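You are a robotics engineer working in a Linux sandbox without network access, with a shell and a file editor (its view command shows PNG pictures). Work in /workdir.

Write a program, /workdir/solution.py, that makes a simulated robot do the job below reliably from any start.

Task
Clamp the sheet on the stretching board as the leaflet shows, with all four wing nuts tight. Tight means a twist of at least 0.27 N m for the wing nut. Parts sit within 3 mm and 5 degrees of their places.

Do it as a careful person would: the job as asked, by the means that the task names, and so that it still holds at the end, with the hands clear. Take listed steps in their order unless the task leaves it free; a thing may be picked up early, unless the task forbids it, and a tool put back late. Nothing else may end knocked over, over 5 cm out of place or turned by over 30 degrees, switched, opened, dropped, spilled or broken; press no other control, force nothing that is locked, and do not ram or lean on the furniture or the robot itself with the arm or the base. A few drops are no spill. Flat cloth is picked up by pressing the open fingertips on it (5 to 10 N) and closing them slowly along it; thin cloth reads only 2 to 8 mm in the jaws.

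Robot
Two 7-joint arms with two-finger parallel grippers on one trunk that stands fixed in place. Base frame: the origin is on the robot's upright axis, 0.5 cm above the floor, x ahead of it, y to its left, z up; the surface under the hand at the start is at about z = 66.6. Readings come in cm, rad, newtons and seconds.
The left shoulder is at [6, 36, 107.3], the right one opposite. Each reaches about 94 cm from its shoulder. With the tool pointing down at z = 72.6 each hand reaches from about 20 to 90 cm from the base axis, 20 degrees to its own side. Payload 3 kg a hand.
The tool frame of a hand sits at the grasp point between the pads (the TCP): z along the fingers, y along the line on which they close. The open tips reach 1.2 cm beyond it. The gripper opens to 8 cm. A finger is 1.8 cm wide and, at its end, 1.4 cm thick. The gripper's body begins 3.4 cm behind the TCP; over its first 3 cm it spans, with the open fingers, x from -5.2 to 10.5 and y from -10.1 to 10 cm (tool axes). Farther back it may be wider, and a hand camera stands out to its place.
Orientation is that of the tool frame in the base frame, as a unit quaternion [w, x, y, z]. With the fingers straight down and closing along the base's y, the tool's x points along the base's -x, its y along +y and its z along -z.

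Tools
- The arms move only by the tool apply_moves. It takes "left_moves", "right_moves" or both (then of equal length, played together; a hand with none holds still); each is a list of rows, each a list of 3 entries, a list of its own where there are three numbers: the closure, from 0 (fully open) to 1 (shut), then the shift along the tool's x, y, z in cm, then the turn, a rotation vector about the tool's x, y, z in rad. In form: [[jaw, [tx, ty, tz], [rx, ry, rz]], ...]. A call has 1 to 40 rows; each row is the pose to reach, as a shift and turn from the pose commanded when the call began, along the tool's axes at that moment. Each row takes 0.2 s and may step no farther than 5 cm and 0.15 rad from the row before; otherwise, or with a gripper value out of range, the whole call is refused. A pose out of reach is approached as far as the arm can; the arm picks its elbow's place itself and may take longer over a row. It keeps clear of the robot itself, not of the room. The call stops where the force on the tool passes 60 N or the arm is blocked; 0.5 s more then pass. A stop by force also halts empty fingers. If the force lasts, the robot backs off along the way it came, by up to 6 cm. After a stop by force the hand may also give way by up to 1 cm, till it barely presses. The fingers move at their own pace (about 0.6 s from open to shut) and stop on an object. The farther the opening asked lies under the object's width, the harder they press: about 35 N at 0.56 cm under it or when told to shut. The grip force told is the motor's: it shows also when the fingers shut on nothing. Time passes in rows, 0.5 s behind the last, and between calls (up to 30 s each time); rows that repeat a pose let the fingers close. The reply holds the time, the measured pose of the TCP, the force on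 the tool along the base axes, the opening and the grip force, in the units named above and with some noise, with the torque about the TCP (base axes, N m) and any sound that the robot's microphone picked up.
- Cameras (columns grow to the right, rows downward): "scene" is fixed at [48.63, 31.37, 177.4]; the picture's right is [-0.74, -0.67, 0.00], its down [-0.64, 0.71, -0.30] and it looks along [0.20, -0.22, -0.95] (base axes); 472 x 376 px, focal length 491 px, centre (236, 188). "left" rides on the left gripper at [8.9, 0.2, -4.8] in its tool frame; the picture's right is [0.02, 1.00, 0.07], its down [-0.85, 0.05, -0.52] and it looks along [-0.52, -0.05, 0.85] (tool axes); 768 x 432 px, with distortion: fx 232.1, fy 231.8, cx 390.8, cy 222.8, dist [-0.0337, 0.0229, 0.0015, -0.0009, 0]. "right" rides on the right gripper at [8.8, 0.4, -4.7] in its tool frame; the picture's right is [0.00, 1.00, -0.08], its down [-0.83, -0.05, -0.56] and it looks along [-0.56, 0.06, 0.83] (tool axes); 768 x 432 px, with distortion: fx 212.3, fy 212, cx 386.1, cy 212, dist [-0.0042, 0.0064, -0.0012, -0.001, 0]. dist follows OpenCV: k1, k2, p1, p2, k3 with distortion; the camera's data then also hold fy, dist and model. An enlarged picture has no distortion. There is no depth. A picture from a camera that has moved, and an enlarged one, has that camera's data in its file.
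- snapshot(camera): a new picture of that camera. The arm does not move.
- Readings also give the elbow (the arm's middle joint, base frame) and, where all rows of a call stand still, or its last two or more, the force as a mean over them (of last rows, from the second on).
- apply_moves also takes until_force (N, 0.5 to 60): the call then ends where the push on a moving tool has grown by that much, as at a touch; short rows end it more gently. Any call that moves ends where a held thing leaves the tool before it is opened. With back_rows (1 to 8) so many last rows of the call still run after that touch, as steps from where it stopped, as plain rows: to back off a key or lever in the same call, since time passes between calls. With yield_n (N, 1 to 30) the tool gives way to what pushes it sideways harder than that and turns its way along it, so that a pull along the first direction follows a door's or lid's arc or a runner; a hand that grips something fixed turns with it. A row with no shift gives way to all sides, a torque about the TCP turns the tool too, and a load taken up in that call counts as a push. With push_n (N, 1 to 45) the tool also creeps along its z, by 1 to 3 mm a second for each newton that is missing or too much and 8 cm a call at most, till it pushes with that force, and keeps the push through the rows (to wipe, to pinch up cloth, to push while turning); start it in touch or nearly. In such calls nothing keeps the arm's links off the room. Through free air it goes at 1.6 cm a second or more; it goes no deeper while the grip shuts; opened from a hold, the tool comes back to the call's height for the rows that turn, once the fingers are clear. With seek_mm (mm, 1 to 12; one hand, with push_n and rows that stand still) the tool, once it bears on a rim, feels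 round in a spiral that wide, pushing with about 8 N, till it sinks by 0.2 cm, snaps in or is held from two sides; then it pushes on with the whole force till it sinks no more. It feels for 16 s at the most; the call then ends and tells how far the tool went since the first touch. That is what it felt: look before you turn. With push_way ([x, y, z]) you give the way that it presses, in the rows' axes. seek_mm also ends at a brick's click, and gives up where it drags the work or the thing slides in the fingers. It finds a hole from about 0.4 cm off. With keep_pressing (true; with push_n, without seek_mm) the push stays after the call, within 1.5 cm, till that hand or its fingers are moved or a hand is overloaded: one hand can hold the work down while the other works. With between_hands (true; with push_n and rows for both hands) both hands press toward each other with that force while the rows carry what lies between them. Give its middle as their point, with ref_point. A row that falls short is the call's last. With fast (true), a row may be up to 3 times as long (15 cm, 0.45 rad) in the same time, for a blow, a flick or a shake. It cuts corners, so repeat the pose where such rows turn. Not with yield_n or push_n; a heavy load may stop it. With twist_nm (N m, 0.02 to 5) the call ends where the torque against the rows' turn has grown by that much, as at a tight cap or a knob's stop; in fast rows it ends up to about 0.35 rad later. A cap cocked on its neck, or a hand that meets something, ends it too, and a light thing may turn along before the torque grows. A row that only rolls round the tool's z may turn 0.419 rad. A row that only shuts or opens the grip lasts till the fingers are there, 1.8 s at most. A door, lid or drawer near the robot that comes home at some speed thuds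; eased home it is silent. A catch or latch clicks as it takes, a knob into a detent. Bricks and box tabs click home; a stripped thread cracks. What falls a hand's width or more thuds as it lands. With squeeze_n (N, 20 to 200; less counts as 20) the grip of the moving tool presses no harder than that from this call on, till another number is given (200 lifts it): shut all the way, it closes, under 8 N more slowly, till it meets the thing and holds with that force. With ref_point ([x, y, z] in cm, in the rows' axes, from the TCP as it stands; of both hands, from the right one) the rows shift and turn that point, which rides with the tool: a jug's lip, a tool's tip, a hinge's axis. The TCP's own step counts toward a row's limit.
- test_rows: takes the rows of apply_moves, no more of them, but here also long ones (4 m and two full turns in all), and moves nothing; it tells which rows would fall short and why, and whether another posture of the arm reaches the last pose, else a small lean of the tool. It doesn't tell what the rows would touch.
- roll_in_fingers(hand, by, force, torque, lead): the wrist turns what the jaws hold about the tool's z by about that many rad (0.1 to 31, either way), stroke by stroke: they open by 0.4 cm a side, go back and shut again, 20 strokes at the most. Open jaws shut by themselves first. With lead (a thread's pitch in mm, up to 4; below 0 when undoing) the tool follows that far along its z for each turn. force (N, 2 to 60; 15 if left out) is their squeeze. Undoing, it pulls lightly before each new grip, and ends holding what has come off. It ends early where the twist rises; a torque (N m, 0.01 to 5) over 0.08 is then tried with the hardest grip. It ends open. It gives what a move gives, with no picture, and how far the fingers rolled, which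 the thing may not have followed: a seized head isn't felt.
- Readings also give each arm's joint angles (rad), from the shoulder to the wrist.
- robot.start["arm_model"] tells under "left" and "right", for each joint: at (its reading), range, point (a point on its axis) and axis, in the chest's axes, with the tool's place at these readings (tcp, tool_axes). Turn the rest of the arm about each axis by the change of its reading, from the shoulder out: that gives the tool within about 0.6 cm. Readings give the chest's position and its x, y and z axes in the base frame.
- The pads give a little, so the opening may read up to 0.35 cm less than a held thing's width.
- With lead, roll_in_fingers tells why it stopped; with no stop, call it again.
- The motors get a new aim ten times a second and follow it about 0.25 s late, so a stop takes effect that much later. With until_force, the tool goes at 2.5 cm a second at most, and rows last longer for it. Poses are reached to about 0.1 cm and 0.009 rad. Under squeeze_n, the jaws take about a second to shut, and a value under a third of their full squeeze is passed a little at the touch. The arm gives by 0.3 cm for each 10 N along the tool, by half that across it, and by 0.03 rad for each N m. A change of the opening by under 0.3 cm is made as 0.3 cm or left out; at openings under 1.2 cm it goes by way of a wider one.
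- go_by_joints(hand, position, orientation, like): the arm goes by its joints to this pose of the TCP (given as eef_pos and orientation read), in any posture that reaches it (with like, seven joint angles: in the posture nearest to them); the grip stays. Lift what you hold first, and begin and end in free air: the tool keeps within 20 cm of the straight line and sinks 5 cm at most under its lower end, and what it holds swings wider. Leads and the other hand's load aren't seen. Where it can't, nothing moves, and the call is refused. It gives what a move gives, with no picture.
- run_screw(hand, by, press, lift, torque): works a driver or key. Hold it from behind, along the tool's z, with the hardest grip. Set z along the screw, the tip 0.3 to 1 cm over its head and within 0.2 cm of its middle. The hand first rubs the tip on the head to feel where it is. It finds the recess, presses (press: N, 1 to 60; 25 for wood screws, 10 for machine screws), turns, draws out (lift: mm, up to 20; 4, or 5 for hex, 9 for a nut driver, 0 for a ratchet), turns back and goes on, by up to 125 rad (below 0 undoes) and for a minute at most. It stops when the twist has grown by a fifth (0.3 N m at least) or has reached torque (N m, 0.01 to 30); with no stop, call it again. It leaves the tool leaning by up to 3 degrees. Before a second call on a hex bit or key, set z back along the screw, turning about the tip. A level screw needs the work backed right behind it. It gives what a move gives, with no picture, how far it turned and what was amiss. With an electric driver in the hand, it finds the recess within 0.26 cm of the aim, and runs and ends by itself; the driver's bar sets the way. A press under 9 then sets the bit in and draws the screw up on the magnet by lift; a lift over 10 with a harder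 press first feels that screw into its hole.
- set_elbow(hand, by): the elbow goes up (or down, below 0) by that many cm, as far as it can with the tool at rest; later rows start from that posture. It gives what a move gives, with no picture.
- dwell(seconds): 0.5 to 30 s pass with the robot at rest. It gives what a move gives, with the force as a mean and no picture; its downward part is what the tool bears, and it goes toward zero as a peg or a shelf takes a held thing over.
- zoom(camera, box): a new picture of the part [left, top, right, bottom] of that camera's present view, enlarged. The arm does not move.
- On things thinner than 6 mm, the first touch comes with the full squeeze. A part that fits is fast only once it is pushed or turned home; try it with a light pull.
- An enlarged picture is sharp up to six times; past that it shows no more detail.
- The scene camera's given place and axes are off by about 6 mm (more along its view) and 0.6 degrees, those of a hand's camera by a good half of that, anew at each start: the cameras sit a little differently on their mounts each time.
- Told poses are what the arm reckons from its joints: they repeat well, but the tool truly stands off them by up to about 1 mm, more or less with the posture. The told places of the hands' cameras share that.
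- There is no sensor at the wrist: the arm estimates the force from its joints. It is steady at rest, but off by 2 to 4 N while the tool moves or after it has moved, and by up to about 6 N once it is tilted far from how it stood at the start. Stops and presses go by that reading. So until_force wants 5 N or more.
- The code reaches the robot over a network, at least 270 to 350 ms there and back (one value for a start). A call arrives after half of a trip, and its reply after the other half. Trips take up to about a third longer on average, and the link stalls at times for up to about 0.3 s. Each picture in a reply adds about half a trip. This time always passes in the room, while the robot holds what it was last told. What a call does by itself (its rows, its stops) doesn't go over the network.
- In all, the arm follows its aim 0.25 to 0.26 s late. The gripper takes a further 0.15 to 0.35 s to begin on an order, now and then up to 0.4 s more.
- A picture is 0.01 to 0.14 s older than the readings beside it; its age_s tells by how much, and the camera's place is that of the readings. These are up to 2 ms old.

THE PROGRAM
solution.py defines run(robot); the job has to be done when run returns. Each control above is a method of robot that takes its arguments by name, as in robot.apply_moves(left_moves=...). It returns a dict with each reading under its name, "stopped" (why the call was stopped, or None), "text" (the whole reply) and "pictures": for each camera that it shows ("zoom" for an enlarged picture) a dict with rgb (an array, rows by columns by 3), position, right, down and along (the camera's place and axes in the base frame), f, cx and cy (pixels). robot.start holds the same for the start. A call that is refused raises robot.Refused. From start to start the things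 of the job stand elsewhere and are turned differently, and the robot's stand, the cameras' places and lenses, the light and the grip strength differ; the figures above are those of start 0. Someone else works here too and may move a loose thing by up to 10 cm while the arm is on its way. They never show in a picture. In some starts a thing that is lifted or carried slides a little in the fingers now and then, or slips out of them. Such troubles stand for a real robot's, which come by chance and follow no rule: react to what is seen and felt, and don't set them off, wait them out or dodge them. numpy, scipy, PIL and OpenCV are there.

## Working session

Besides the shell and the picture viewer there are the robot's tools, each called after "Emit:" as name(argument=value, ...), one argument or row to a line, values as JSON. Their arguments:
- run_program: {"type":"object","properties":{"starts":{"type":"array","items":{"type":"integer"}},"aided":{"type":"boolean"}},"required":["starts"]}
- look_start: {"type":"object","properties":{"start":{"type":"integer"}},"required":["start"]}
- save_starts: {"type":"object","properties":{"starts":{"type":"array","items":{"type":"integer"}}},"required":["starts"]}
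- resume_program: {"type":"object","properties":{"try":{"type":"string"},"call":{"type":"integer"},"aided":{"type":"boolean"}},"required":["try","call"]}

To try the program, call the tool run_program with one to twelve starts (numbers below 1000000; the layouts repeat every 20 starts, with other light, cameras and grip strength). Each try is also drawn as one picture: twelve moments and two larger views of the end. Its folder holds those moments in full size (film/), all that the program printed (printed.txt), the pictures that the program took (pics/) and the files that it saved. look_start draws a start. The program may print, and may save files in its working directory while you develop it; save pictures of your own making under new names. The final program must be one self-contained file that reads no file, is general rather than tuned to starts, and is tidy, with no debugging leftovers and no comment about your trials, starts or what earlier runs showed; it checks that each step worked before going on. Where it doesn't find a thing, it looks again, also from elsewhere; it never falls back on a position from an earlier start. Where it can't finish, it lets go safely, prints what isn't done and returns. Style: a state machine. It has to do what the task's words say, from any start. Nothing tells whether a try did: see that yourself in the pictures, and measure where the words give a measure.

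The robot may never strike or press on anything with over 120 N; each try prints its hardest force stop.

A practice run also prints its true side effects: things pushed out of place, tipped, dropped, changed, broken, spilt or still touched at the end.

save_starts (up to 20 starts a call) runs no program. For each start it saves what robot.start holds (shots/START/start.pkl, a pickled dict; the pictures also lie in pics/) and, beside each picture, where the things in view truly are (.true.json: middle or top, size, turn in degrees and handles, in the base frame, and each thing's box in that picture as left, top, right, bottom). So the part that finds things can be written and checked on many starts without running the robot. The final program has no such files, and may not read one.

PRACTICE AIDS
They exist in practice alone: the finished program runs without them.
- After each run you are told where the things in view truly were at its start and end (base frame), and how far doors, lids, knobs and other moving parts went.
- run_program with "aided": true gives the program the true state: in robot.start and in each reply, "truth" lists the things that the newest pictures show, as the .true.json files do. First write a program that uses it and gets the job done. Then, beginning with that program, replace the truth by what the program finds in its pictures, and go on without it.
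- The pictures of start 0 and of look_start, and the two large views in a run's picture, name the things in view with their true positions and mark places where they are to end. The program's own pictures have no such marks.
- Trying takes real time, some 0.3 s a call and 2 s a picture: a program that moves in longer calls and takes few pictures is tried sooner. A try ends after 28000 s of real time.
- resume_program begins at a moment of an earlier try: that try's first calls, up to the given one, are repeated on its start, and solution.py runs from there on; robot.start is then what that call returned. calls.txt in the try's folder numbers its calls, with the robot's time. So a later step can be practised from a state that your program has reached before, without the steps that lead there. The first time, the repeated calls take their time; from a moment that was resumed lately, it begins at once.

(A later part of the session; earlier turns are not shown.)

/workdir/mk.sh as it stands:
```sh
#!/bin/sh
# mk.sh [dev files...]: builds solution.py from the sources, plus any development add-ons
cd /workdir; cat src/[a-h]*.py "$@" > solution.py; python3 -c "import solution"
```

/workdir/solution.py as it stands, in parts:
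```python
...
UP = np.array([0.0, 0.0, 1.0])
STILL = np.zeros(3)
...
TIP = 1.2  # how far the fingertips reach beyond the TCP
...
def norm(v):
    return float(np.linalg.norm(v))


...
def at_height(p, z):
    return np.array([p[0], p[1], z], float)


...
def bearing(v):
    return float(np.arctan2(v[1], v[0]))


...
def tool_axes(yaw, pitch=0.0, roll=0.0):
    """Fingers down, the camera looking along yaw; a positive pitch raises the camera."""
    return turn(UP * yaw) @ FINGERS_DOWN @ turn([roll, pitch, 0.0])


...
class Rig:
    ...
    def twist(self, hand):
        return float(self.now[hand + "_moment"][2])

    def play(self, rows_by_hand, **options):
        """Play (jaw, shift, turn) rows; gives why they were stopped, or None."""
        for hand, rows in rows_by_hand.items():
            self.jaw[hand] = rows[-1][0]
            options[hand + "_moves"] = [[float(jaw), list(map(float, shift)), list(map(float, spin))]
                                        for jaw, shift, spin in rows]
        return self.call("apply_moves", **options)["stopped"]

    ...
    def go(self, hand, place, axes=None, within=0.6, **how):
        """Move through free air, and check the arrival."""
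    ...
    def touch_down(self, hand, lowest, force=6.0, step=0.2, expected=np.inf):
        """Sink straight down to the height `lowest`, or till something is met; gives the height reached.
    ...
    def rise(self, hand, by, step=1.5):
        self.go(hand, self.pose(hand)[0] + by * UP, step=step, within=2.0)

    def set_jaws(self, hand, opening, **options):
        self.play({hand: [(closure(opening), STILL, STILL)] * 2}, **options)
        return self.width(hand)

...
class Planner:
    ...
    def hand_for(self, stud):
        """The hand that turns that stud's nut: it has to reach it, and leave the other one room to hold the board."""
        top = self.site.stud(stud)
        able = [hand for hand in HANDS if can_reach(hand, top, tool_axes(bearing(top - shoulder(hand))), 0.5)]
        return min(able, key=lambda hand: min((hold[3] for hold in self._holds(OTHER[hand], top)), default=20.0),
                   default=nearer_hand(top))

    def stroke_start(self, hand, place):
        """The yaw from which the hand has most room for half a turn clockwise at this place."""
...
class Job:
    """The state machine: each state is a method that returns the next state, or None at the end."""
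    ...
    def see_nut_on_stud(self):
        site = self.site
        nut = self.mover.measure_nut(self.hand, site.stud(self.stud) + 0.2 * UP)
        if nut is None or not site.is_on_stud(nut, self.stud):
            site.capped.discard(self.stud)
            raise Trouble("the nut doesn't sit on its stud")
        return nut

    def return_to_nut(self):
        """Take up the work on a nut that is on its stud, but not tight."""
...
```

Emit:
run_program(
  starts=[330,331,332,333,334,335,336,337,338,339],
)

```text
start 330: the program ran to its end; ended at 1863 s after 849 calls; force stops 1, the hardest at 60 N; side effects: none; picture: runs/035_start330/film.png
truly, at the start (base frame, cm): stretching board middle [58.8, 18.9, 76.2], turned -13.0 degrees; short clamp bar middle [62.0, 50.5, 75.3], turned 167.0 degrees; long clamp bar middle [56.8, 40.8, 75.3], turned -171.0 degrees; short clamp bar middle [61.8, -7.3, 75.3], turned 169.0 degrees; long clamp bar middle [64.1, -1.5, 75.3], turned 173.0 degrees; wing nut middle [67.3, 38.6, 74.9], turned 115.0 degrees; wing nut middle [48.1, 50.8, 75.2], turned 133.0 degrees; wing nut middle [61.9, -11.7, 75.2], turned -10.0 degrees; wing nut middle [72.9, -19.5, 74.6], turned 125.0 degrees; clamp bar tray middle [57.6, 47.5, 74.5], turned -80.0 degrees; wing nut tray middle [63.4, -6.6, 74.5], turned -88.0 degrees
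truly, at the end (base frame, cm): stretching board middle [59.1, 18.9, 76.2], turned -14.0 degrees; short clamp bar middle [71.2, 15.9, 76.6], turned 76.0 degrees; long clamp bar middle [61.2, 27.5, 76.6], turned 166.0 degrees; short clamp bar middle [47.2, 22.0, 76.6], turned -104.0 degrees; long clamp bar middle [57.0, 10.4, 76.6], turned 166.0 degrees; wing nut middle [73.2, 24.5, 78.4], turned 16.0 degrees; wing nut middle [45.1, 13.4, 78.4], turned 1.0 degrees; wing nut middle [69.0, 7.5, 78.4], turned -95.0 degrees; wing nut middle [49.3, 30.4, 78.4], turned -92.0 degrees; clamp bar tray middle [57.6, 47.6, 74.5], turned -80.0 degrees; wing nut tray middle [63.4, -6.6, 74.5], turned -88.0 degrees
seat_bar: stopped in row 5 (right hand): the held thing left the tool; the commanded pose is now the measured one
check_bar: the bar isn't on its studs
plan_nut: a finger came down on something
plan_nut: stopped in row 4 (left hand): the held thing left the tool; the commanded pose is now the measured one
Done: all four bars are in place and all four wing nuts are tight.

start 331: the program ran to its end; ended at 1700 s after 731 calls; force stops 0; side effects: none; picture: runs/035_start331/film.png
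truly, at the start (base frame, cm): stretching board middle [60.2, -9.5, 84.2], turned 175.0 degrees; short clamp bar middle [57.1, 19.4, 83.2], turned 171.0 degrees; long clamp bar middle [58.1, 13.3, 83.2], turned -11.0 degrees; short clamp bar middle [54.3, -43.1, 83.2], turned 163.0 degrees; long clamp bar middle [53.9, -36.2, 83.2], turned 169.0 degrees; wing nut middle [47.0, 31.7, 82.5], turned 149.0 degrees; wing nut middle [53.1, 33.5, 82.5], turned 65.0 degrees; wing nut middle [51.4, -47.7, 83.2], turned -5.0 degrees; wing nut middle [61.3, -53.7, 83.2], turned 164.0 degrees; clamp bar tray middle [59.4, 18.8, 82.4], turned -94.0 degrees; wing nut tray middle [53.3, -43.9, 82.4], turned -101.0 degrees
truly, at the end (base frame, cm): stretching board middle [60.5, -9.2, 84.2], turned 171.0 degrees; short clamp bar middle [47.2, -7.2, 84.7], turned 81.0 degrees; long clamp bar middle [62.1, 0.3, 84.7], turned -9.0 degrees; short clamp bar middle [73.8, -11.4, 84.7], turned -99.0 degrees; long clamp bar middle [59.0, -18.7, 84.7], turned 171.0 degrees; wing nut middle [48.8, 2.3, 86.5], turned 40.0 degrees; wing nut middle [75.3, -1.9, 86.5], turned 163.0 degrees; wing nut middle [72.3, -20.8, 86.5], turned -140.0 degrees; wing nut middle [45.8, -16.6, 86.5], turned -36.0 degrees; wing nut tray middle [53.3, -43.9, 82.4], turned -101.0 degrees; clamp bar tray middle [59.4, 18.8, 82.4], turned -94.0 degrees
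Done: all four bars are in place and all four wing nuts are tight.

start 332: the program ran to its end; ended at 1688 s after 702 calls; force stops 0; side effects: none; picture: runs/035_start332/film.png
truly, at the start (base frame, cm): stretching board middle [45.7, 6.4, 86.0], turned 87.0 degrees; short clamp bar middle [51.8, 38.8, 84.9], turned -176.0 degrees; long clamp bar middle [51.9, 31.1, 84.9], turned 9.0 degrees; short clamp bar middle [43.7, -25.4, 84.9], turned 163.0 degrees; long clamp bar middle [44.7, -15.0, 84.9], turned -1.0 degrees; wing nut middle [52.8, 44.8, 84.8], turned 93.0 degrees; wing nut middle [66.2, 45.8, 84.8], turned -101.0 degrees; wing nut middle [57.9, -31.5, 84.8], turned 89.0 degrees; wing nut middle [41.1, -45.3, 84.1], turned -57.0 degrees; clamp bar tray middle [52.7, 37.4, 84.1], turned -85.0 degrees; wing nut tray middle [45.1, -23.3, 84.1], turned -93.0 degrees; stretcher leaflet middle [81.7, 0.7, 98.5], turned -98.0 degrees
truly, at the end (base frame, cm): stretching board middle [46.3, 6.3, 86.0], turned 85.0 degrees; short clamp bar middle [47.4, 20.2, 86.5], turned 175.0 degrees; long clamp bar middle [36.4, 7.0, 86.5], turned 85.0 degrees; short clamp bar middle [45.1, -7.7, 86.5], turned 175.0 degrees; long clamp bar middle [56.3, 5.4, 86.5], turned 85.0 degrees; wing nut middle [57.3, 19.3, 88.6], turned 180.0 degrees; wing nut middle [37.6, 20.9, 88.6], turned 172.0 degrees; wing nut middle [55.1, -8.4, 88.5], turned 20.0 degrees; wing nut middle [35.3, -6.8, 88.5], turned 35.0 degrees; clamp bar tray middle [52.7, 37.4, 84.1], turned -85.0 degrees; wing nut tray middle [45.1, -23.3, 84.1], turned -93.0 degrees
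Done: all four bars are in place and all four wing nuts are tight.

start 333: the program ran to its end; ended at 1634 s after 679 calls; force stops 0; side effects: none; picture: runs/035_start333/film.png
truly, at the start (base frame, cm): stretching board middle [41.9, 19.6, 93.4], turned 106.0 degrees; short clamp bar middle [37.5, 49.0, 92.3], turned 176.0 degrees; long clamp bar middle [36.5, 41.4, 92.3], turned -173.0 degrees; short clamp bar middle [49.6, -15.3, 92.3], turned -160.0 degrees; long clamp bar middle [48.3, -9.5, 92.3], turned -159.0 degrees; wing nut middle [29.4, 55.1, 92.2], turned -63.0 degrees; wing nut middle [44.1, 52.7, 92.2], turned -132.0 degrees; wing nut middle [50.4, -30.2, 91.5], turned 26.0 degrees; wing nut middle [50.0, -1.6, 91.5], turned -113.0 degrees; clamp bar tray middle [37.5, 49.0, 91.5], turned -84.0 degrees; wing nut tray middle [50.9, -15.8, 91.5], turned -71.0 degrees; stretcher leaflet middle [78.9, 18.6, 105.8], turned -80.0 degrees
truly, at the end (base frame, cm): stretching board middle [42.1, 20.0, 93.4], turned 105.0 degrees; short clamp bar middle [38.8, 32.6, 93.9], turned -165.0 degrees; long clamp bar middle [51.2, 22.5, 93.9], turned 105.0 degrees; short clamp bar middle [45.5, 7.4, 93.9], turned -165.0 degrees; long clamp bar middle [33.2, 17.6, 93.9], turned -75.0 degrees; wing nut middle [47.8, 34.9, 95.9], turned 56.0 degrees; wing nut middle [36.5, 5.1, 95.9], turned -98.0 degrees; wing nut middle [29.9, 30.2, 95.9], turned -137.0 degrees; wing nut middle [54.4, 9.8, 95.9], turned -110.0 degrees; wing nut tray middle [50.9, -15.8, 91.5], turned -71.0 degrees; clamp bar tray middle [37.5, 49.0, 91.5], turned -84.0 degrees
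truly, parts that move: teal mailer left inner wall turns from 90 (shut) to 0 (open) degrees: -0 at the start, -0 to -0 on the way, -0 at the end
Done: all four bars are in place and all four wing nuts are tight.

start 334: the program ran to its end; ended at 1656 s after 723 calls; force stops 0; side effects: none; picture: runs/035_start334/film.png
truly, at the start (base frame, cm): stretching board middle [49.1, -1.5, 83.9], turned -94.0 degrees; short clamp bar middle [38.8, 36.6, 82.9], turned -148.0 degrees; long clamp bar middle [45.1, 27.0, 82.9], turned -168.0 degrees; short clamp bar middle [48.8, -31.7, 82.9], turned -179.0 degrees; long clamp bar middle [52.4, -25.8, 82.9], turned 175.0 degrees; wing nut middle [56.1, 40.8, 82.8], turned -76.0 degrees; wing nut middle [52.3, 20.7, 82.1], turned 8.0 degrees; wing nut middle [31.3, -6.9, 82.1], turned 72.0 degrees; wing nut middle [34.6, -42.1, 82.1], turned -106.0 degrees; wing nut tray middle [50.2, -30.9, 82.1], turned -100.0 degrees; stretcher leaflet middle [80.2, -0.4, 96.2], turned -80.0 degrees; clamp bar tray middle [43.6, 33.4, 82.1], turned -87.0 degrees
truly, at the end (base frame, cm): stretching board middle [49.1, -1.4, 83.9], turned -95.0 degrees; short clamp bar middle [50.2, 11.5, 84.4], turned 175.0 degrees; long clamp bar middle [40.0, -0.5, 84.4], turned -95.0 degrees; short clamp bar middle [48.0, -14.2, 84.4], turned 175.0 degrees; long clamp bar middle [58.2, -2.2, 84.4], turned -95.0 degrees; wing nut middle [38.8, -13.3, 86.2], turned -83.0 degrees; wing nut middle [41.1, 12.3, 86.2], turned 95.0 degrees; wing nut middle [59.3, 10.6, 86.2], turned 109.0 degrees; wing nut middle [57.0, -15.0, 86.2], turned 85.0 degrees; clamp bar tray middle [43.6, 33.4, 82.1], turned -87.0 degrees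; wing nut tray middle [50.2, -30.9, 82.1], turned -100.0 degrees; sample pan tin middle [65.4, -72.7, 83.7], turned -28.0 degrees
put_down: stopped in row 9 (right hand): the held thing left the tool; the commanded pose is now the measured one
Done: all four bars are in place and all four wing nuts are tight.

start 335: the program ran to its end; ended at 1945 s after 837 calls; force stops 0; side effects: none; picture: runs/035_start335/film.png
truly, at the start (base frame, cm): stretching board middle [60.0, 7.6, 70.7], turned 14.0 degrees; short clamp bar middle [61.3, 35.5, 69.9], turned 165.0 degrees; long clamp bar middle [61.2, 29.4, 69.9], turned 174.0 degrees; short clamp bar middle [59.3, -19.1, 69.9], turned -180.0 degrees; long clamp bar middle [60.9, -15.2, 69.9], turned 179.0 degrees; wing nut middle [62.6, 47.9, 69.4], turned 172.0 degrees; wing nut middle [54.0, 46.5, 69.4], turned -55.0 degrees; wing nut middle [63.2, -36.0, 69.4], turned 69.0 degrees; wing nut middle [64.9, -28.2, 69.9], turned -1.0 degrees; wing nut tray middle [58.5, -20.9, 69.3], turned -100.0 degrees; clamp bar tray middle [61.5, 33.6, 69.3], turned -86.0 degrees
truly, at the end (base frame, cm): stretching board middle [60.0, 7.7, 70.7], turned 13.0 degrees; short clamp bar middle [71.6, 10.5, 71.1], turned 103.0 degrees; long clamp bar middle [58.1, 16.0, 71.1], turned -167.0 degrees; short clamp bar middle [48.6, 5.1, 71.1], turned -77.0 degrees; long clamp bar middle [62.0, -0.5, 71.1], turned -167.0 degrees; wing nut middle [69.6, 18.6, 72.7], turned -33.0 degrees; wing nut middle [46.7, 13.2, 72.7], turned 39.0 degrees; wing nut middle [50.5, -3.1, 72.7], turned -65.0 degrees; wing nut middle [73.4, 2.3, 72.7], turned -123.0 degrees; wing nut tray middle [59.2, -20.9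, 69.3], turned -99.0 degrees; clamp bar tray middle [61.5, 33.6, 69.3], turned -86.0 degrees; sample pan tin middle [56.0, -63.1, 68.0], turned -19.0 degrees
truly, parts that move: teal mailer left inner wall turns from 90 (shut) to 0 (open) degrees: -0 at the start, -0 to -0 on the way, -0 at the end; teal mailer left wall top turns from 90 (shut) to 0 (open) degrees: -0 at the start, -0 to -0 on the way, -0 at the end
plan_nut: the wing nut has gone from the board
plan_nut: stopped in row 3 (left hand): the held thing left the tool; the commanded pose is now the measured one
plan_nut: stopped in row 2 (left hand): the held thing left the tool; the commanded pose is now the measured one
Done: all four bars are in place and all four wing nuts are tight.

start 336: the program ran to its end; ended at 1538 s after 663 calls; force stops 0; side effects: none; picture: runs/035_start336/film.png
truly, at the start (base frame, cm): stretching board middle [50.2, 6.4, 60.4], turned 6.0 degrees; short clamp bar middle [53.4, 39.6, 59.6], turned 176.0 degrees; long clamp bar middle [51.8, 33.0, 59.6], turned 162.0 degrees; short clamp bar middle [56.0, -18.8, 59.6], turned 166.0 degrees; long clamp bar middle [56.9, -12.7, 59.6], turned 176.0 degrees; wing nut middle [35.7, 46.4, 59.1], turned 77.0 degrees; wing nut middle [41.8, 43.6, 59.6], turned 19.0 degrees; wing nut middle [59.1, -6.3, 59.1], turned -69.0 degrees; wing nut middle [55.3, -34.2, 59.1], turned -172.0 degrees; wing nut tray middle [57.3, -18.1, 59.0], turned -99.0 degrees; clamp bar tray middle [51.6, 37.4, 59.0], turned -91.0 degrees; stretcher leaflet middle [81.9, 9.0, 69.8], turned -81.0 degrees
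truly, at the end (base frame, cm): stretching board middle [50.5, 6.5, 60.4], turned 6.0 degrees; short clamp bar middle [39.1, 5.3, 60.8], turned 96.0 degrees; long clamp bar middle [49.7, 14.6, 60.8], turned -174.0 degrees; short clamp bar middle [61.9, 7.7, 60.8], turned -84.0 degrees; long clamp bar middle [51.4, -1.6, 60.8], turned -174.0 degrees; wing nut middle [39.9, -2.7, 62.3], turned -140.0 degrees; wing nut middle [61.0, 15.8, 62.3], turned -158.0 degrees; wing nut middle [38.3, 13.4, 62.3], turned 106.0 degrees; wing nut middle [62.7, -0.4, 62.3], turned 113.0 degrees; clamp bar tray middle [51.6, 37.4, 59.0], turned -91.0 degrees; wing nut tray middle [57.3, -18.1, 59.0], turned -99.0 degrees; sample pan tin middle [66.0, -59.0, 63.5], turned 0.0 degrees; teal mailer left inner wall middle [65.2, -69.2, 62.9], turned to -0.0 degrees (shut 90.0, open 0.0)
truly, parts that move: teal mailer left inner wall turns from 90 (shut) to 0 (open) degrees: -0 at the start, -0 to -0 on the way, -0 at the end; teal mailer left wall top turns from 90 (shut) to 0 (open) degrees: -0 at the start, -0 to -0 on the way, -0 at the end
choose: no loose wing nut is in sight
put_down: stopped in row 13 (left hand): the held thing left the tool; the commanded pose is now the measured one
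Done: all four bars are in place and all four wing nuts are tight.

start 337: the program ran to its end; ended at 1776 s after 759 calls; force stops 0; side effects: none; picture: runs/035_start337/film.png
truly, at the start (base frame, cm): stretching board middle [64.2, 1.1, 72.3], turned 176.0 degrees; short clamp bar middle [70.0, 26.5, 71.4], turned -179.0 degrees; long clamp bar middle [70.3, 20.3, 71.4], turned 179.0 degrees; short clamp bar middle [62.2, -24.9, 71.4], turned -11.0 degrees; long clamp bar middle [64.7, -17.8, 71.4], turned -179.0 degrees; wing nut middle [71.6, 32.3, 71.3], turned 77.0 degrees; wing nut middle [75.7, 38.0, 70.7], turned -15.0 degrees; wing nut middle [68.0, -40.1, 70.7], turned 162.0 degrees; wing nut middle [50.6, -38.9, 70.7], turned 144.0 degrees; wing nut tray middle [64.7, -25.0, 70.7], turned -92.0 degrees; clamp bar tray middle [71.7, 25.7, 70.7], turned -90.0 degrees; stretcher leaflet middle [94.4, -5.2, 83.0], turned -100.0 degrees
truly, at the end (base frame, cm): stretching board middle [64.6, 1.2, 72.3], turned 175.0 degrees; short clamp bar middle [76.8, 0.2, 72.7], turned 85.0 degrees; long clamp bar middle [65.3, 9.9, 72.7], turned 175.0 degrees; short clamp bar middle [52.3, 2.2, 72.7], turned 85.0 degrees; long clamp bar middle [63.9, -7.5, 72.7], turned 175.0 degrees; wing nut middle [77.5, 8.8, 74.5], turned -160.0 degrees; wing nut middle [51.7, -6.5, 74.5], turned -13.0 degrees; wing nut middle [76.0, -8.5, 74.5], turned -76.0 degrees; wing nut middle [53.1, 10.9, 74.5], turned -93.0 degrees; wing nut tray middle [64.7, -25.0, 70.7], turned -92.0 degrees; sample pan tin middle [59.0, -66.9, 72.9], turned -38.0 degrees; clamp bar tray middle [71.7, 25.7, 70.7], turned -90.0 degrees
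truly, parts that move: teal mailer left inner wall turns from 90 (shut) to 0 (open) degrees: -0 at the start, -0 to -0 on the way, -0 at the end; teal mailer left wall top turns from 90 (shut) to 0 (open) degrees: -0 at the start, -0 to -0 on the way, -0 at the end; teal mailer left outer wall turns from 90 (shut) to 0 (open) degrees: -0 at the start, -0 to -0 on the way, -0 at the end; teal mailer left back ear turns from 90 (shut) to 0 (open) degrees: 0 at the start, 0 to 0 on the way, 0 at the end
check_bar: the bar isn't on its studs
plan_nut: stopped in row 4 (right hand): the held thing left the tool; the commanded pose is now the measured one
Done: all four bars are in place and all four wing nuts are tight.

start 338: the program ran to its end; ended at 1791 s after 768 calls; force stops 0; side effects: none; picture: runs/035_start338/film.png
truly, at the start (base frame, cm): stretching board middle [53.7, -7.0, 80.5], turned 79.0 degrees; short clamp bar middle [54.8, 22.7, 79.5], turned -11.0 degrees; long clamp bar middle [50.1, 16.3, 79.5], turned -11.0 degrees; short clamp bar middle [56.9, -37.1, 79.5], turned 3.0 degrees; long clamp bar middle [58.1, -30.9, 79.5], turned -177.0 degrees; wing nut middle [49.8, 38.3, 78.7], turned 40.0 degrees; wing nut middle [57.4, 38.2, 78.7], turned -68.0 degrees; wing nut middle [69.6, -42.3, 79.4], turned -84.0 degrees; wing nut middle [63.8, -40.4, 79.4], turned 177.0 degrees; clamp bar tray middle [52.9, 22.9, 78.7], turned -101.0 degrees; wing nut tray middle [55.9, -36.1, 78.7], turned -86.0 degrees; stretcher leaflet middle [83.7, -1.7, 92.7], turned -89.0 degrees
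truly, at the end (base frame, cm): stretching board middle [53.8, -7.1, 80.5], turned 77.0 degrees; short clamp bar middle [56.6, 5.3, 81.0], turned -13.0 degrees; long clamp bar middle [44.9, -5.0, 81.0], turned -103.0 degrees; short clamp bar middle [50.8, -19.6, 81.0], turned -13.0 degrees; long clamp bar middle [62.7, -9.2, 81.0], turned -103.0 degrees; wing nut middle [47.8, 7.4, 82.8], turned 169.0 degrees; wing nut middle [42.0, -17.5, 82.8], turned 153.0 degrees; wing nut middle [59.7, -21.6, 82.8], turned -39.0 degrees; wing nut middle [65.5, 3.3, 82.8], turned -13.0 degrees; clamp bar tray middle [52.9, 22.9, 78.7], turned -101.0 degrees; wing nut tray middle [55.8, -36.1, 78.7], turned -86.0 degrees; sample pan tin middle [59.8, -84.2, 83.0], turned -55.0 degrees
put_down: stopped in row 28 (right hand): the held thing left the tool; the commanded pose is now the measured one
Done: all four bars are in place and all four wing nuts are tight.

start 339: the program ran to its end; ended at 1726 s after 728 calls; force stops 0; side effects: none; picture: runs/035_start339/film.png
truly, at the start (base frame, cm): stretching board middle [61.1, 2.9, 67.0], turned -18.0 degrees; short clamp bar middle [68.3, 27.5, 66.1], turned 149.0 degrees; long clamp bar middle [68.3, 22.0, 66.1], turned 150.0 degrees; short clamp bar middle [44.1, -21.7, 66.1], turned 163.0 degrees; long clamp bar middle [44.3, -16.0, 66.1], turned 158.0 degrees; wing nut middle [75.4, 31.1, 66.1], turned 11.0 degrees; wing nut middle [88.5, 31.7, 65.6], turned 80.0 degrees; wing nut middle [40.6, -40.3, 65.6], turned 6.0 degrees; wing nut middle [40.9, -30.3, 66.1], turned -78.0 degrees; stretcher leaflet middle [88.0, -12.8, 77.4], turned -121.0 degrees; wing nut tray middle [42.3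, -23.8, 65.5], turned -113.0 degrees; clamp bar tray middle [71.8, 26.3, 65.5], turned -123.0 degrees
truly, at the end (base frame, cm): stretching board middle [61.5, 3.2, 67.0], turned -20.0 degrees; short clamp bar middle [49.9, 7.4, 67.4], turned 70.0 degrees; long clamp bar middle [64.6, 11.4, 67.4], turned 160.0 degrees; short clamp bar middle [73.2, -1.2, 67.4], turned -110.0 degrees; long clamp bar middle [58.5, -5.1, 67.4], turned 160.0 degrees; wing nut middle [76.2, 7.1, 69.0], turned -63.0 degrees; wing nut middle [53.0, 15.7, 69.0], turned 12.0 degrees; wing nut middle [46.9, -0.8, 69.0], turned 109.0 degrees; wing nut middle [70.0, -9.4, 69.0], turned 12.0 degrees; wing nut tray middle [42.3, -23.8, 65.5], turned -113.0 degrees; clamp bar tray middle [71.8, 26.3, 65.5], turned -123.0 degrees
Done: all four bars are in place and all four wing nuts are tight.
```

View /workdir/runs/035_start337/film.png

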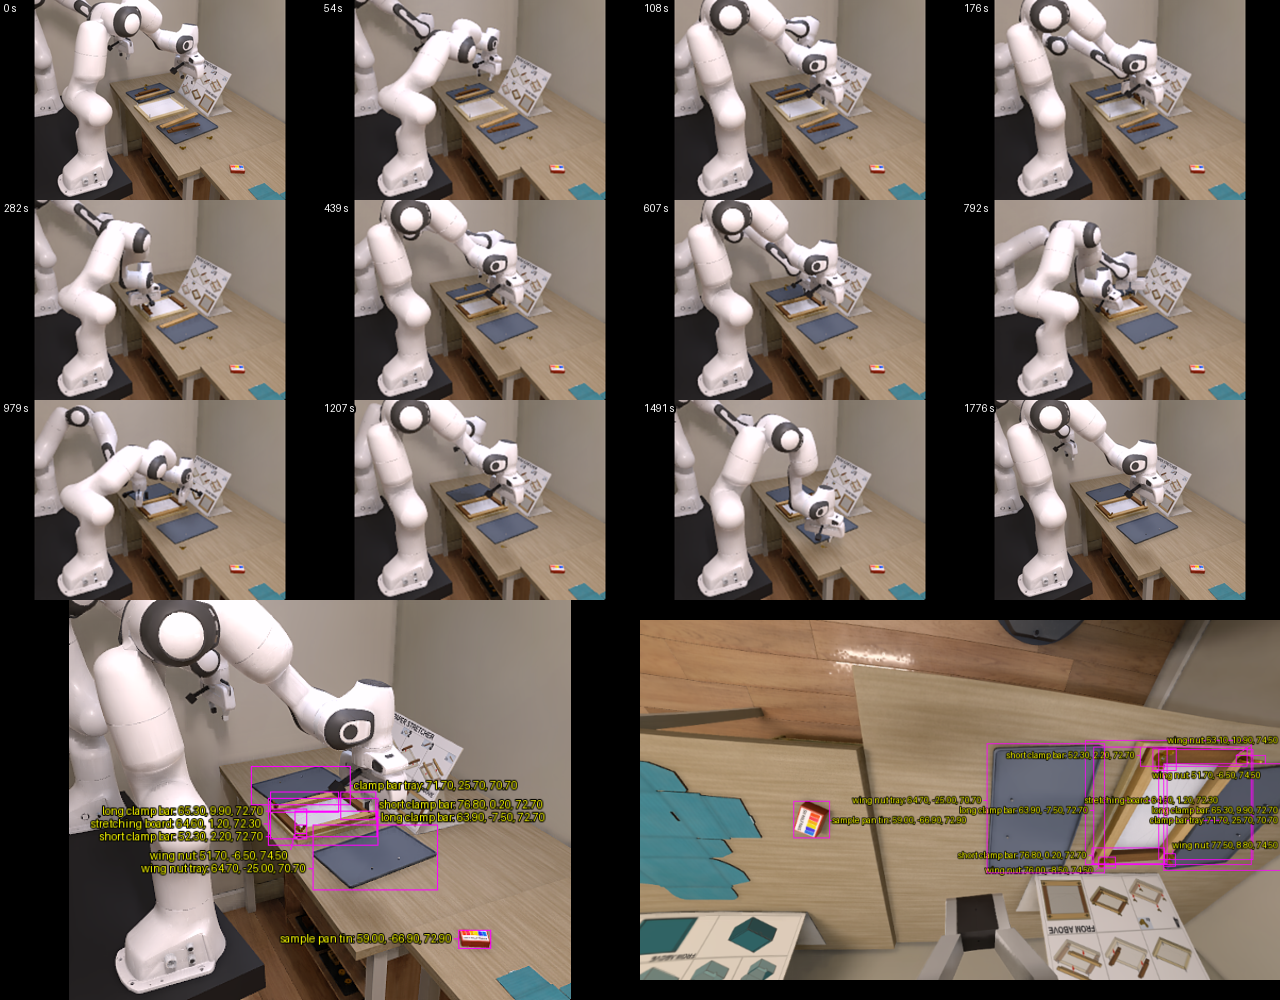

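```bash
cd /workdir && cp solution.py tmp/solution_035.py && ls runs/035_start337 && tail -22 runs/035_start337/calls.txt | cut -c1-160
```

```text
calls.txt
film
film.png
pics
printed.txt
solution.py
738 1717.3 s apply_moves
739 1720.8 s apply_moves
740 1724.2 s apply_moves
741 1726.4 s apply_moves
742 1729.8 s apply_moves
743 1733.2 s apply_moves
744 1735.4 s apply_moves
745 1738.8 s apply_moves
746 1742.1 s apply_moves
747 1744.0 s apply_moves
748 1747.5 s apply_moves
749 1749.4 s apply_moves
750 1751.0 s apply_moves
751 1752.4 s apply_moves
752 1755.3 s apply_moves
753 1756.9 s set_elbow
754 1760.9 s apply_moves
755 1766.4 s apply_moves
756 1766.8 s zoom
757 1769.4 s apply_moves
758 1769.8 s zoom
759 1775.4 s apply_moves
```

Emit:
run_program(
  starts=[340,341,342,343,344,345,346,347,348,349],
)

```text
start 340: the program ran to its end; ended at 1838 s after 741 calls; force stops 0; side effects: none; picture: runs/036_start340/film.png
truly, at the start (base frame, cm): stretching board middle [76.0, 2.5, 68.6], turned -11.0 degrees; short clamp bar middle [77.8, 32.6, 67.8], turned 157.0 degrees; long clamp bar middle [74.8, 26.7, 67.8], turned 153.0 degrees; short clamp bar middle [69.4, -23.4, 67.8], turned 152.0 degrees; long clamp bar middle [73.0, -19.5, 67.8], turned 147.0 degrees; wing nut middle [83.0, 46.7, 67.2], turned 105.0 degrees; wing nut middle [66.2, 19.8, 67.2], turned 15.0 degrees; wing nut middle [76.3, -41.8, 67.2], turned -59.0 degrees; wing nut middle [61.1, -27.0, 67.8], turned 126.0 degrees; wing nut tray middle [69.9, -23.0, 67.2], turned -117.0 degrees; clamp bar tray middle [80.0, 32.1, 67.2], turned -116.0 degrees
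truly, at the end (base frame, cm): stretching board middle [74.2, 2.6, 68.6], turned -15.0 degrees; short clamp bar middle [63.2, 5.5, 69.0], turned 75.0 degrees; long clamp bar middle [76.4, 10.6, 69.0], turned 165.0 degrees; short clamp bar middle [85.4, -0.3, 69.0], turned -105.0 degrees; long clamp bar middle [72.2, -5.2, 69.0], turned 165.0 degrees; wing nut middle [65.2, 13.4, 70.6], turned -39.0 degrees; wing nut middle [87.4, 7.6, 70.6], turned 32.0 degrees; wing nut middle [61.1, -2.4, 70.6], turned 45.0 degrees; wing nut middle [83.2, -8.1, 70.6], turned 122.0 degrees; wing nut tray middle [69.9, -23.0, 67.2], turned -117.0 degrees; clamp bar tray middle [80.0, 32.1, 67.2], turned -116.0 degrees; sample pan tin middle [74.4, -63.3, 65.1], turned 35.0 degrees
truly, parts that move: teal mailer left inner wall turns from 90 (shut) to 0 (open) degrees: -0 at the start, -0 to -0 on the way, -0 at the end; teal mailer left lid wing turns from 90 (shut) to 0 (open) degrees: 0 at the start, 0 to 0 on the way, 0 at the end
Done: all four bars are in place and all four wing nuts are tight.

start 341: the program ran to its end; ended at 1792 s after 771 calls; force stops 0; side effects: none; picture: runs/036_start341/film.png
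truly, at the start (base frame, cm): stretching board middle [45.5, 16.4, 71.2], turned -172.0 degrees; short clamp bar middle [43.5, 43.4, 70.4], turned -152.0 degrees; long clamp bar middle [47.3, 38.6, 70.4], turned -163.0 degrees; short clamp bar middle [49.3, -10.3, 70.4], turned 154.0 degrees; long clamp bar middle [49.7, -3.1, 70.4], turned 167.0 degrees; wing nut middle [31.1, 51.0, 69.8], turned -71.0 degrees; wing nut middle [34.1, 53.8, 69.8], turned 70.0 degrees; wing nut middle [40.7, -22.8, 69.8], turned -142.0 degrees; wing nut middle [57.7, 2.3, 69.8], turned -23.0 degrees; clamp bar tray middle [44.2, 42.9, 69.7], turned -65.0 degrees; stretcher leaflet middle [72.9, 19.6, 81.1], turned -82.0 degrees; wing nut tray middle [50.0, -9.1, 69.7], turned -100.0 degrees
truly, at the end (base frame, cm): stretching board middle [46.1, 16.6, 71.2], turned -173.0 degrees; short clamp bar middle [58.1, 18.0, 71.6], turned 97.0 degrees; long clamp bar middle [45.1, 25.1, 71.6], turned -173.0 degrees; short clamp bar middle [34.1, 15.1, 71.6], turned -83.0 degrees; long clamp bar middle [47.2, 8.1, 71.6], turned 7.0 degrees; wing nut middle [33.1, 23.6, 73.2], turned 57.0 degrees; wing nut middle [57.0, 26.6, 73.2], turned -7.0 degrees; wing nut middle [35.2, 6.6, 73.2], turned 173.0 degrees; wing nut middle [59.1, 9.6, 73.2], turned 70.0 degrees; clamp bar tray middle [44.2, 42.9, 69.7], turned -65.0 degrees; wing nut tray middle [50.0, -9.1, 69.7], turned -100.0 degrees; sample pan tin middle [55.5, -48.0, 68.5], turned -47.0 degrees
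truly, parts that move: teal mailer left inner wall turns from 90 (shut) to 0 (open) degrees: -0 at the start, -0 to -0 on the way, -0 at the end; teal mailer left wall top turns from 90 (shut) to 0 (open) degrees: -0 at the start, -0 to -0 on the way, -0 at the end
fetch_bar: the short part is no longer where it was seen
fetch_bar: stopped in row 4 (left hand): the held thing left the tool; the commanded pose is now the measured one
check_bar: the bar isn't on its studs
plan_nut: a finger came down on something
Done: all four bars are in place and all four wing nuts are tight.

start 342: the program ran to its end; ended at 1579 s after 699 calls; force stops 1, the hardest at 74 N; side effects: none; picture: runs/036_start342/film.png
truly, at the start (base frame, cm): stretching board middle [51.4, 12.7, 82.5], turned -146.0 degrees; short clamp bar middle [43.9, 43.6, 81.5], turned -155.0 degrees; long clamp bar middle [48.1, 40.4, 81.5], turned -152.0 degrees; short clamp bar middle [59.2, -17.1, 81.5], turned 173.0 degrees; long clamp bar middle [57.0, -9.1, 81.5], turned -171.0 degrees; wing nut middle [39.7, 56.8, 80.9], turned -167.0 degrees; wing nut middle [53.5, 55.8, 81.5], turned 143.0 degrees; wing nut middle [51.6, -36.0, 80.9], turned 78.0 degrees; wing nut middle [66.4, -32.0, 80.9], turned -150.0 degrees; wing nut tray middle [58.4, -16.8, 80.8], turned -80.0 degrees; clamp bar tray middle [44.8, 45.2, 80.8], turned -66.0 degrees
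truly, at the end (base frame, cm): stretching board middle [51.8, 13.4, 82.5], turned -149.0 degrees; short clamp bar middle [63.7, 20.5, 82.9], turned 121.0 degrees; long clamp bar middle [46.7, 21.9, 82.9], turned -149.0 degrees; short clamp bar middle [39.8, 6.2, 82.9], turned -59.0 degrees; long clamp bar middle [56.8, 4.8, 82.9], turned -149.0 degrees; wing nut middle [58.6, 29.1, 84.7], turned -109.0 degrees; wing nut middle [68.8, 12.1, 84.7], turned -17.0 degrees; wing nut middle [44.9, -2.2, 84.7], turned 58.0 degrees; wing nut middle [34.7, 14.8, 84.7], turned 113.0 degrees; clamp bar tray middle [44.8, 45.1, 80.8], turned -67.0 degrees; wing nut tray middle [58.4, -16.8, 80.8], turned -80.0 degrees
put_down: stopped in row 9 (left hand): the held thing left the tool; the commanded pose is now the measured one
Done: all four bars are in place and all four wing nuts are tight.

start 343: the program ran to its end; ended at 1979 s after 854 calls; force stops 0; side effects: none; picture: runs/036_start343/film.png
truly, at the start (base frame, cm): stretching board middle [51.9, -0.2, 67.3], turned -99.0 degrees; short clamp bar middle [54.1, 28.6, 66.5], turned -169.0 degrees; long clamp bar middle [52.3, 24.4, 66.5], turned 11.0 degrees; short clamp bar middle [40.0, -27.0, 66.5], turned 153.0 degrees; long clamp bar middle [44.7, -22.2, 66.5], turned 141.0 degrees; wing nut middle [39.5, 13.6, 66.0], turned 166.0 degrees; wing nut middle [71.0, 37.6, 66.0], turned -111.0 degrees; wing nut middle [41.6, -41.6, 66.0], turned -91.0 degrees; wing nut middle [31.8, -33.1, 66.0], turned 59.0 degrees; wing nut tray middle [42.4, -25.3, 65.9], turned -114.0 degrees; clamp bar tray middle [53.1, 28.5, 65.9], turned -89.0 degrees; stretcher leaflet middle [77.9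, -1.6, 76.7], turned -100.0 degrees
truly, at the end (base frame, cm): stretching board middle [51.8, -0.2, 67.3], turned -102.0 degrees; short clamp bar middle [54.1, 11.0, 67.7], turned 168.0 degrees; long clamp bar middle [59.8, -1.8, 67.7], turned -102.0 degrees; short clamp bar middle [49.6, -11.3, 67.7], turned 169.0 degrees; long clamp bar middle [43.9, 1.5, 67.7], turned -102.0 degrees; wing nut middle [62.0, 9.3, 69.2], turned -28.0 degrees; wing nut middle [46.1, 12.6, 69.2], turned -31.0 degrees; wing nut middle [41.6, -9.7, 69.2], turned -28.0 degrees; wing nut middle [57.4, -12.9, 69.2], turned 139.0 degrees; clamp bar tray middle [53.1, 28.5, 65.9], turned -89.0 degrees; wing nut tray middle [42.4, -25.3, 65.9], turned -114.0 degrees; sample pan tin middle [36.3, -69.3, 66.0], turned -17.0 degrees
truly, parts that move: teal mailer left inner wall turns from 90 (shut) to 0 (open) degrees: -0 at the start, -0 to -0 on the way, -0 at the end; teal mailer left wall top turns from 90 (shut) to 0 (open) degrees: -0 at the start, -0 to -0 on the way, -0 at the end; teal mailer left outer wall turns from 90 (shut) to 0 (open) degrees: -0 at the start, -0 to -0 on the way, -0 at the end; teal mailer left front ear turns from 90 (shut) to 0 (open) degrees: -0 at the start, -0 to -0 on the way, -0 at the end; teal mailer left back ear turns from 90 (shut) to 0 (open) degrees: 0 at the start, 0 to 0 on the way, 0 at the end
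seat_bar: stopped in row 5 (left hand): the held thing left the tool; the commanded pose is now the measured one
check_bar: the bar isn't on its studs
plan_nut: the nut part is no longer where it was seen
put_down: stopped in row 5 (right hand): the held thing left the tool; the commanded pose is now the measured one
Done: all four bars are in place and all four wing nuts are tight.

start 344: the program ran to its end; ended at 1670 s after 724 calls; force stops 0; side effects: none; picture: runs/036_start344/film.png
truly, at the start (base frame, cm): stretching board middle [66.4, 9.5, 80.4], turned -87.0 degrees; short clamp bar middle [59.7, 45.6, 79.4], turned 167.0 degrees; long clamp bar middle [58.6, 38.7, 79.4], turned -9.0 degrees; short clamp bar middle [60.9, -23.0, 79.4], turned -171.0 degrees; long clamp bar middle [60.5, -15.1, 79.4], turned -172.0 degrees; wing nut middle [65.3, 28.6, 78.7], turned 126.0 degrees; wing nut middle [44.4, 27.1, 78.7], turned -8.0 degrees; wing nut middle [47.9, -9.7, 78.7], turned -32.0 degrees; wing nut middle [63.7, -36.1, 78.7], turned -68.0 degrees; wing nut tray middle [59.9, -21.8, 78.6], turned -89.0 degrees; clamp bar tray middle [60.5, 43.1, 78.6], turned -88.0 degrees
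truly, at the end (base frame, cm): stretching board middle [66.6, 9.6, 80.4], turned -87.0 degrees; short clamp bar middle [66.0, 22.8, 80.9], turned -177.0 degrees; long clamp bar middle [76.0, 10.0, 80.9], turned -87.0 degrees; short clamp bar middle [67.2, -3.6, 80.9], turned -177.0 degrees; long clamp bar middle [57.2, 9.2, 80.9], turned -87.0 degrees; wing nut middle [76.6, -3.1, 82.8], turned -69.0 degrees; wing nut middle [75.3, 23.2, 82.8], turned 116.0 degrees; wing nut middle [57.9, -4.1, 82.8], turned -73.0 degrees; wing nut middle [56.5, 22.3, 82.8], turned 112.0 degrees; wing nut tray middle [59.9, -22.1, 78.6], turned -88.0 degrees; clamp bar tray middle [60.5, 43.1, 78.6], turned -88.0 degrees
plan_nut: a finger came down on something
Done: all four bars are in place and all four wing nuts are tight.

start 345: the program ran to its end; ended at 2113 s after 923 calls; force stops 0; side effects: none; picture: runs/036_start345/film.png
truly, at the start (base frame, cm): stretching board middle [79.5, 3.6, 81.2], turned -125.0 degrees; short clamp bar middle [96.3, 30.3, 80.3], turned -29.0 degrees; long clamp bar middle [90.9, 24.2, 80.3], turned 141.0 degrees; short clamp bar middle [61.3, -20.8, 80.3], turned -31.0 degrees; long clamp bar middle [65.7, -15.0, 80.3], turned 134.0 degrees; wing nut middle [92.4, 16.7, 79.6], turned 61.0 degrees; wing nut middle [96.3, 36.1, 80.2], turned -111.0 degrees; wing nut middle [72.1, -14.6, 79.6], turned -33.0 degrees; wing nut middle [65.1, -29.3, 80.2], turned -174.0 degrees; wing nut tray middle [60.3, -19.7, 79.5], turned -131.0 degrees
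truly, at the end (base frame, cm): stretching board middle [78.0, 4.9, 81.2], turned -125.0 degrees; short clamp bar middle [85.6, 15.6, 81.6], turned -35.0 degrees; long clamp bar middle [85.8, -0.5, 81.6], turned -125.0 degrees; short clamp bar middle [70.6, -5.8, 81.6], turned -35.0 degrees; long clamp bar middle [70.4, 10.3, 81.6], turned 55.0 degrees; wing nut middle [93.2, 10.2, 83.4], turned 28.0 degrees; wing nut middle [77.9, 20.9, 83.4], turned 17.0 degrees; wing nut middle [78.2, -11.2, 83.4], turned 155.0 degrees; wing nut middle [62.9, -0.5, 83.4], turned -12.0 degrees; wing nut tray middle [59.9, -20.1, 79.5], turned -132.0 degrees; sample pan tin middle [34.1, -62.0, 75.0], turned -53.0 degrees
check_bar: the bar isn't on its studs
Done: all four bars are in place and all four wing nuts are tight.

start 346: the program ran to its end; ended at 1708 s after 689 calls; force stops 0; side effects: none; picture: runs/036_start346/film.png
truly, at the start (base frame, cm): stretching board middle [69.6, 2.9, 75.2], turned -106.0 degrees; short clamp bar middle [71.7, 37.0, 74.3], turned 168.0 degrees; long clamp bar middle [70.6, 28.9, 74.3], turned -13.0 degrees; short clamp bar middle [58.0, -23.1, 74.3], turned 179.0 degrees; long clamp bar middle [57.7, -17.4, 74.3], turned 173.0 degrees; wing nut middle [76.1, 20.5, 73.7], turned 82.0 degrees; wing nut middle [59.2, 42.4, 74.3], turned 62.0 degrees; wing nut middle [52.0, -34.3, 73.7], turned -92.0 degrees; wing nut middle [61.0, -35.2, 73.7], turned 179.0 degrees; wing nut tray middle [59.0, -22.5, 73.6], turned -96.0 degrees; clamp bar tray middle [71.3, 34.5, 73.6], turned -92.0 degrees
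truly, at the end (base frame, cm): stretching board middle [69.8, 3.1, 75.2], turned -108.0 degrees; short clamp bar middle [73.6, 14.6, 75.6], turned 162.0 degrees; long clamp bar middle [61.8, 5.8, 75.6], turned -108.0 degrees; short clamp bar middle [66.1, -8.3, 75.6], turned 162.0 degrees; long clamp bar middle [78.0, 0.5, 75.6], turned -109.0 degrees; wing nut middle [81.7, 11.8, 77.2], turned 152.0 degrees; wing nut middle [65.5, 17.2, 77.2], turned 142.0 degrees; wing nut middle [58.0, -5.5, 77.2], turned 135.0 degrees; wing nut middle [74.2, -10.9, 77.2], turned -64.0 degrees; wing nut tray middle [59.0, -22.5, 73.6], turned -96.0 degrees; clamp bar tray middle [71.3, 34.5, 73.6], turned -92.0 degrees
truly, parts that move: teal mailer left inner wall turns from 90 (shut) to 0 (open) degrees: -0 at the start, -0 to -0 on the way, -0 at the end; teal mailer left wall top turns from 90 (shut) to 0 (open) degrees: -0 at the start, -0 to -0 on the way, -0 at the end
Done: all four bars are in place and all four wing nuts are tight.

start 347: the program ran to its end; ended at 2881 s after 1202 calls; force stops 0; side effects: none; picture: runs/036_start347/film.png
truly, at the start (base frame, cm): stretching board middle [50.7, 5.9, 66.4], turned 83.0 degrees; short clamp bar middle [47.2, 31.6, 65.7], turned -177.0 degrees; long clamp bar middle [48.2, 25.7, 65.7], turned 4.0 degrees; short clamp bar middle [43.1, -27.8, 65.7], turned -167.0 degrees; long clamp bar middle [44.0, -21.8, 65.7], turned -173.0 degrees; wing nut middle [61.2, 31.1, 65.7], turned 81.0 degrees; wing nut middle [46.3, 37.4, 65.7], turned -169.0 degrees; wing nut middle [56.6, -28.1, 65.7], turned -26.0 degrees; wing nut middle [49.3, -38.9, 65.2], turned 26.0 degrees; clamp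 bar tray middle [49.3, 31.8, 65.1], turned -90.0 degrees; wing nut tray middle [44.2, -26.1, 65.1], turned -83.0 degrees; stretcher leaflet middle [78.0, 4.7, 76.1], turned -105.0 degrees
truly, at the end (base frame, cm): stretching board middle [50.9, 6.1, 66.4], turned 83.0 degrees; short clamp bar middle [52.4, 17.8, 66.8], turned 173.0 degrees; long clamp bar middle [42.5, 7.2, 66.8], turned -98.0 degrees; short clamp bar middle [49.3, -5.6, 66.8], turned 172.0 degrees; long clamp bar middle [59.3, 5.0, 66.8], turned -97.0 degrees; wing nut middle [60.7, 16.7, 68.3], turned 51.0 degrees; wing nut middle [44.0, 18.9, 68.3], turned 46.0 degrees; wing nut middle [57.7, -6.7, 68.3], turned -153.0 degrees; wing nut middle [41.0, -4.5, 68.3], turned -119.0 degrees; wing nut tray middle [44.2, -26.2, 65.1], turned -83.0 degrees; clamp bar tray middle [49.5, 31.7, 65.1], turned -90.0 degrees; sample pan tin middle [48.3, -69.6, 66.4], turned -18.0 degrees
truly, parts that move: teal mailer left inner wall turns from 90 (shut) to 0 (open) degrees: -0 at the start, -0 to -0 on the way, -0 at the end; teal mailer left wall top turns from 90 (shut) to 0 (open) degrees: -0 at the start, -0 to -0 on the way, -0 at the end; teal mailer left outer wall turns from 90 (shut) to 0 (open) degrees: -0 at the start, -0 to -0 on the way, -0 at the end; teal mailer left back ear turns from 90 (shut) to 0 (open) degrees: 0 at the start, 0 to 0 on the way, 0 at the end
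choose: no loose wing nut is in sight
Done: all four bars are in place and all four wing nuts are tight.

start 348: the program ran to its end; ended at 1540 s after 678 calls; force stops 0; side effects: none; picture: runs/036_start348/film.png
truly, at the start (base frame, cm): stretching board middle [60.2, -2.1, 87.7], turned -89.0 degrees; short clamp bar middle [55.3, 30.9, 86.7], turned -3.0 degrees; long clamp bar middle [58.4, 23.1, 86.7], turned -176.0 degrees; short clamp bar middle [63.9, -34.2, 86.7], turned -177.0 degrees; long clamp bar middle [65.1, -24.5, 86.7], turned -174.0 degrees; wing nut middle [50.6, 44.4, 85.9], turned -7.0 degrees; wing nut middle [45.6, 45.7, 85.9], turned 90.0 degrees; wing nut middle [68.9, -45.8, 85.9], turned 2.0 degrees; wing nut middle [58.6, -41.0, 86.5], turned -156.0 degrees; wing nut tray middle [65.4, -32.0, 85.8], turned -78.0 degrees; clamp bar tray middle [56.4, 30.3, 85.8], turned -81.0 degrees; stretcher leaflet middle [92.4, 8.5, 100.4], turned -83.0 degrees
truly, at the end (base frame, cm): stretching board middle [60.2, -2.2, 87.7], turned -90.0 degrees; short clamp bar middle [60.1, 11.3, 88.2], turned 0.0 degrees; long clamp bar middle [50.6, -2.2, 88.2], turned 90.0 degrees; short clamp bar middle [60.2, -15.6, 88.2], turned -180.0 degrees; long clamp bar middle [69.8, -2.1, 88.2], turned -90.0 degrees; wing nut middle [69.7, 11.3, 90.3], turned -55.0 degrees; wing nut middle [50.6, 11.2, 90.3], turned 123.0 degrees; wing nut middle [50.7, -15.6, 90.3], turned 98.0 degrees; wing nut middle [69.8, -15.5, 90.3], turned 92.0 degrees; clamp bar tray middle [56.4, 30.3, 85.8], turned -81.0 degrees; wing nut tray middle [65.5, -32.0, 85.8], turned -78.0 degrees
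Done: all four bars are in place and all four wing nuts are tight.

start 349: the program ran to its end; ended at 1748 s after 780 calls; force stops 0; side effects: none; picture: runs/036_start349/film.png
truly, at the start (base frame, cm): stretching board middle [56.1, 1.1, 76.6], turned -100.0 degrees; short clamp bar middle [46.7, 35.9, 75.6], turned 1.0 degrees; long clamp bar middle [48.4, 30.0, 75.6], turned 7.0 degrees; short clamp bar middle [58.7, -28.3, 75.6], turned -179.0 degrees; long clamp bar middle [61.2, -23.1, 75.6], turned -179.0 degrees; wing nut middle [52.4, 46.3, 75.5], turned 63.0 degrees; wing nut middle [63.5, 24.5, 74.9], turned 168.0 degrees; wing nut middle [60.8, -45.0, 74.9], turned -127.0 degrees; wing nut middle [53.4, -41.3, 75.0], turned -135.0 degrees; wing nut tray middle [61.2, -29.3, 74.8], turned -89.0 degrees; clamp bar tray middle [48.3, 36.1, 74.8], turned -74.0 degrees; stretcher leaflet middle [87.5, 6.6, 87.7], turned -76.0 degrees
truly, at the end (base frame, cm): stretching board middle [56.2, 1.2, 76.6], turned -101.0 degrees; short clamp bar middle [58.6, 14.1, 77.0], turned -11.0 degrees; long clamp bar middle [47.0, 3.0, 77.0], turned -101.0 degrees; short clamp bar middle [53.8, -11.8, 77.0], turned 169.0 degrees; long clamp bar middle [65.4, -0.6, 77.0], turned -101.0 degrees; wing nut middle [49.4, 15.8, 78.8], turned -42.0 degrees; wing nut middle [67.8, 12.4, 78.8], turned -36.0 degrees; wing nut middle [44.6, -10.0, 78.8], turned 127.0 degrees; wing nut middle [63.0, -13.4, 78.8], turned -66.0 degrees; clamp bar tray middle [48.4, 36.1, 74.8], turned -74.0 degrees; wing nut tray middle [61.2, -29.3, 74.8], turned -89.0 degrees
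check_bar: the bar isn't on its studs
Done: all four bars are in place and all four wing nuts are tight.
```

```bash
cd /workdir && cmp solution.py tmp/solution_035.py && cat > dev/after.py <<'E'
_fin = Job.finish
def _yaw_of(P):
    T = [t for t in _J.rig.now.get('truth', []) if t['name'].endswith('nut')]
    return min(T, key=lambda t: norm(np.array(t['centre']) - P))['yaw']
def finish(J):
    rig, kit = J.rig, J.site.kit
    for i in sorted(J.site.tight):
        try:
            J.stud = i; hand = J.hand = J.planner.hand_for(i); y0 = _yaw_of(J.see_nut_on_stud().place); J.return_to_nut()
            place, opening = at_height(J.part.place, J.site.bar_top + TIP + 0.35), kit.span + 1.1
            start = J.planner.stroke_start(hand, place) + .5
            axes = tool_axes(start - (start - bearing(J.part.axes[:, 0])) % np.pi)
            rig.go(hand, place + 3.5 * UP, axes, opening=opening); rig.go(hand, place + 0.8 * UP, axes, step=1.0, within=0.1)
            rig.touch_down(hand, place[2], force=8, expected=place[2] + 0.3)
            rig.set_jaws(hand, 0.0, squeeze_n=200); zero = rig.twist(hand); seq = []
            for k in range(16):
                rig.play({hand: [(1.0, STILL, UP * 0.035)] * 3}); seq.append(round(rig.twist(hand) - zero, 2))
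                if seq[-1] > 0.42: break
            loaded = rig.twist(hand); rig.set_jaws(hand, opening); held = loaded - rig.twist(hand); rig.rise(hand, 4.0)
            print('AFTER stud %d: held %.2f N m, true yaw %s -> %s, %d steps' % (i, held, y0, _yaw_of(J.see_nut_on_stud().place), len(seq)))
        except Trouble as e: print('AFTER', i, e)
    _fin(J)
Job.finish = finish
_LIMIT = 4000
E
./mk.sh dev/tail.py dev/after.py
```

```text
(no output)
```

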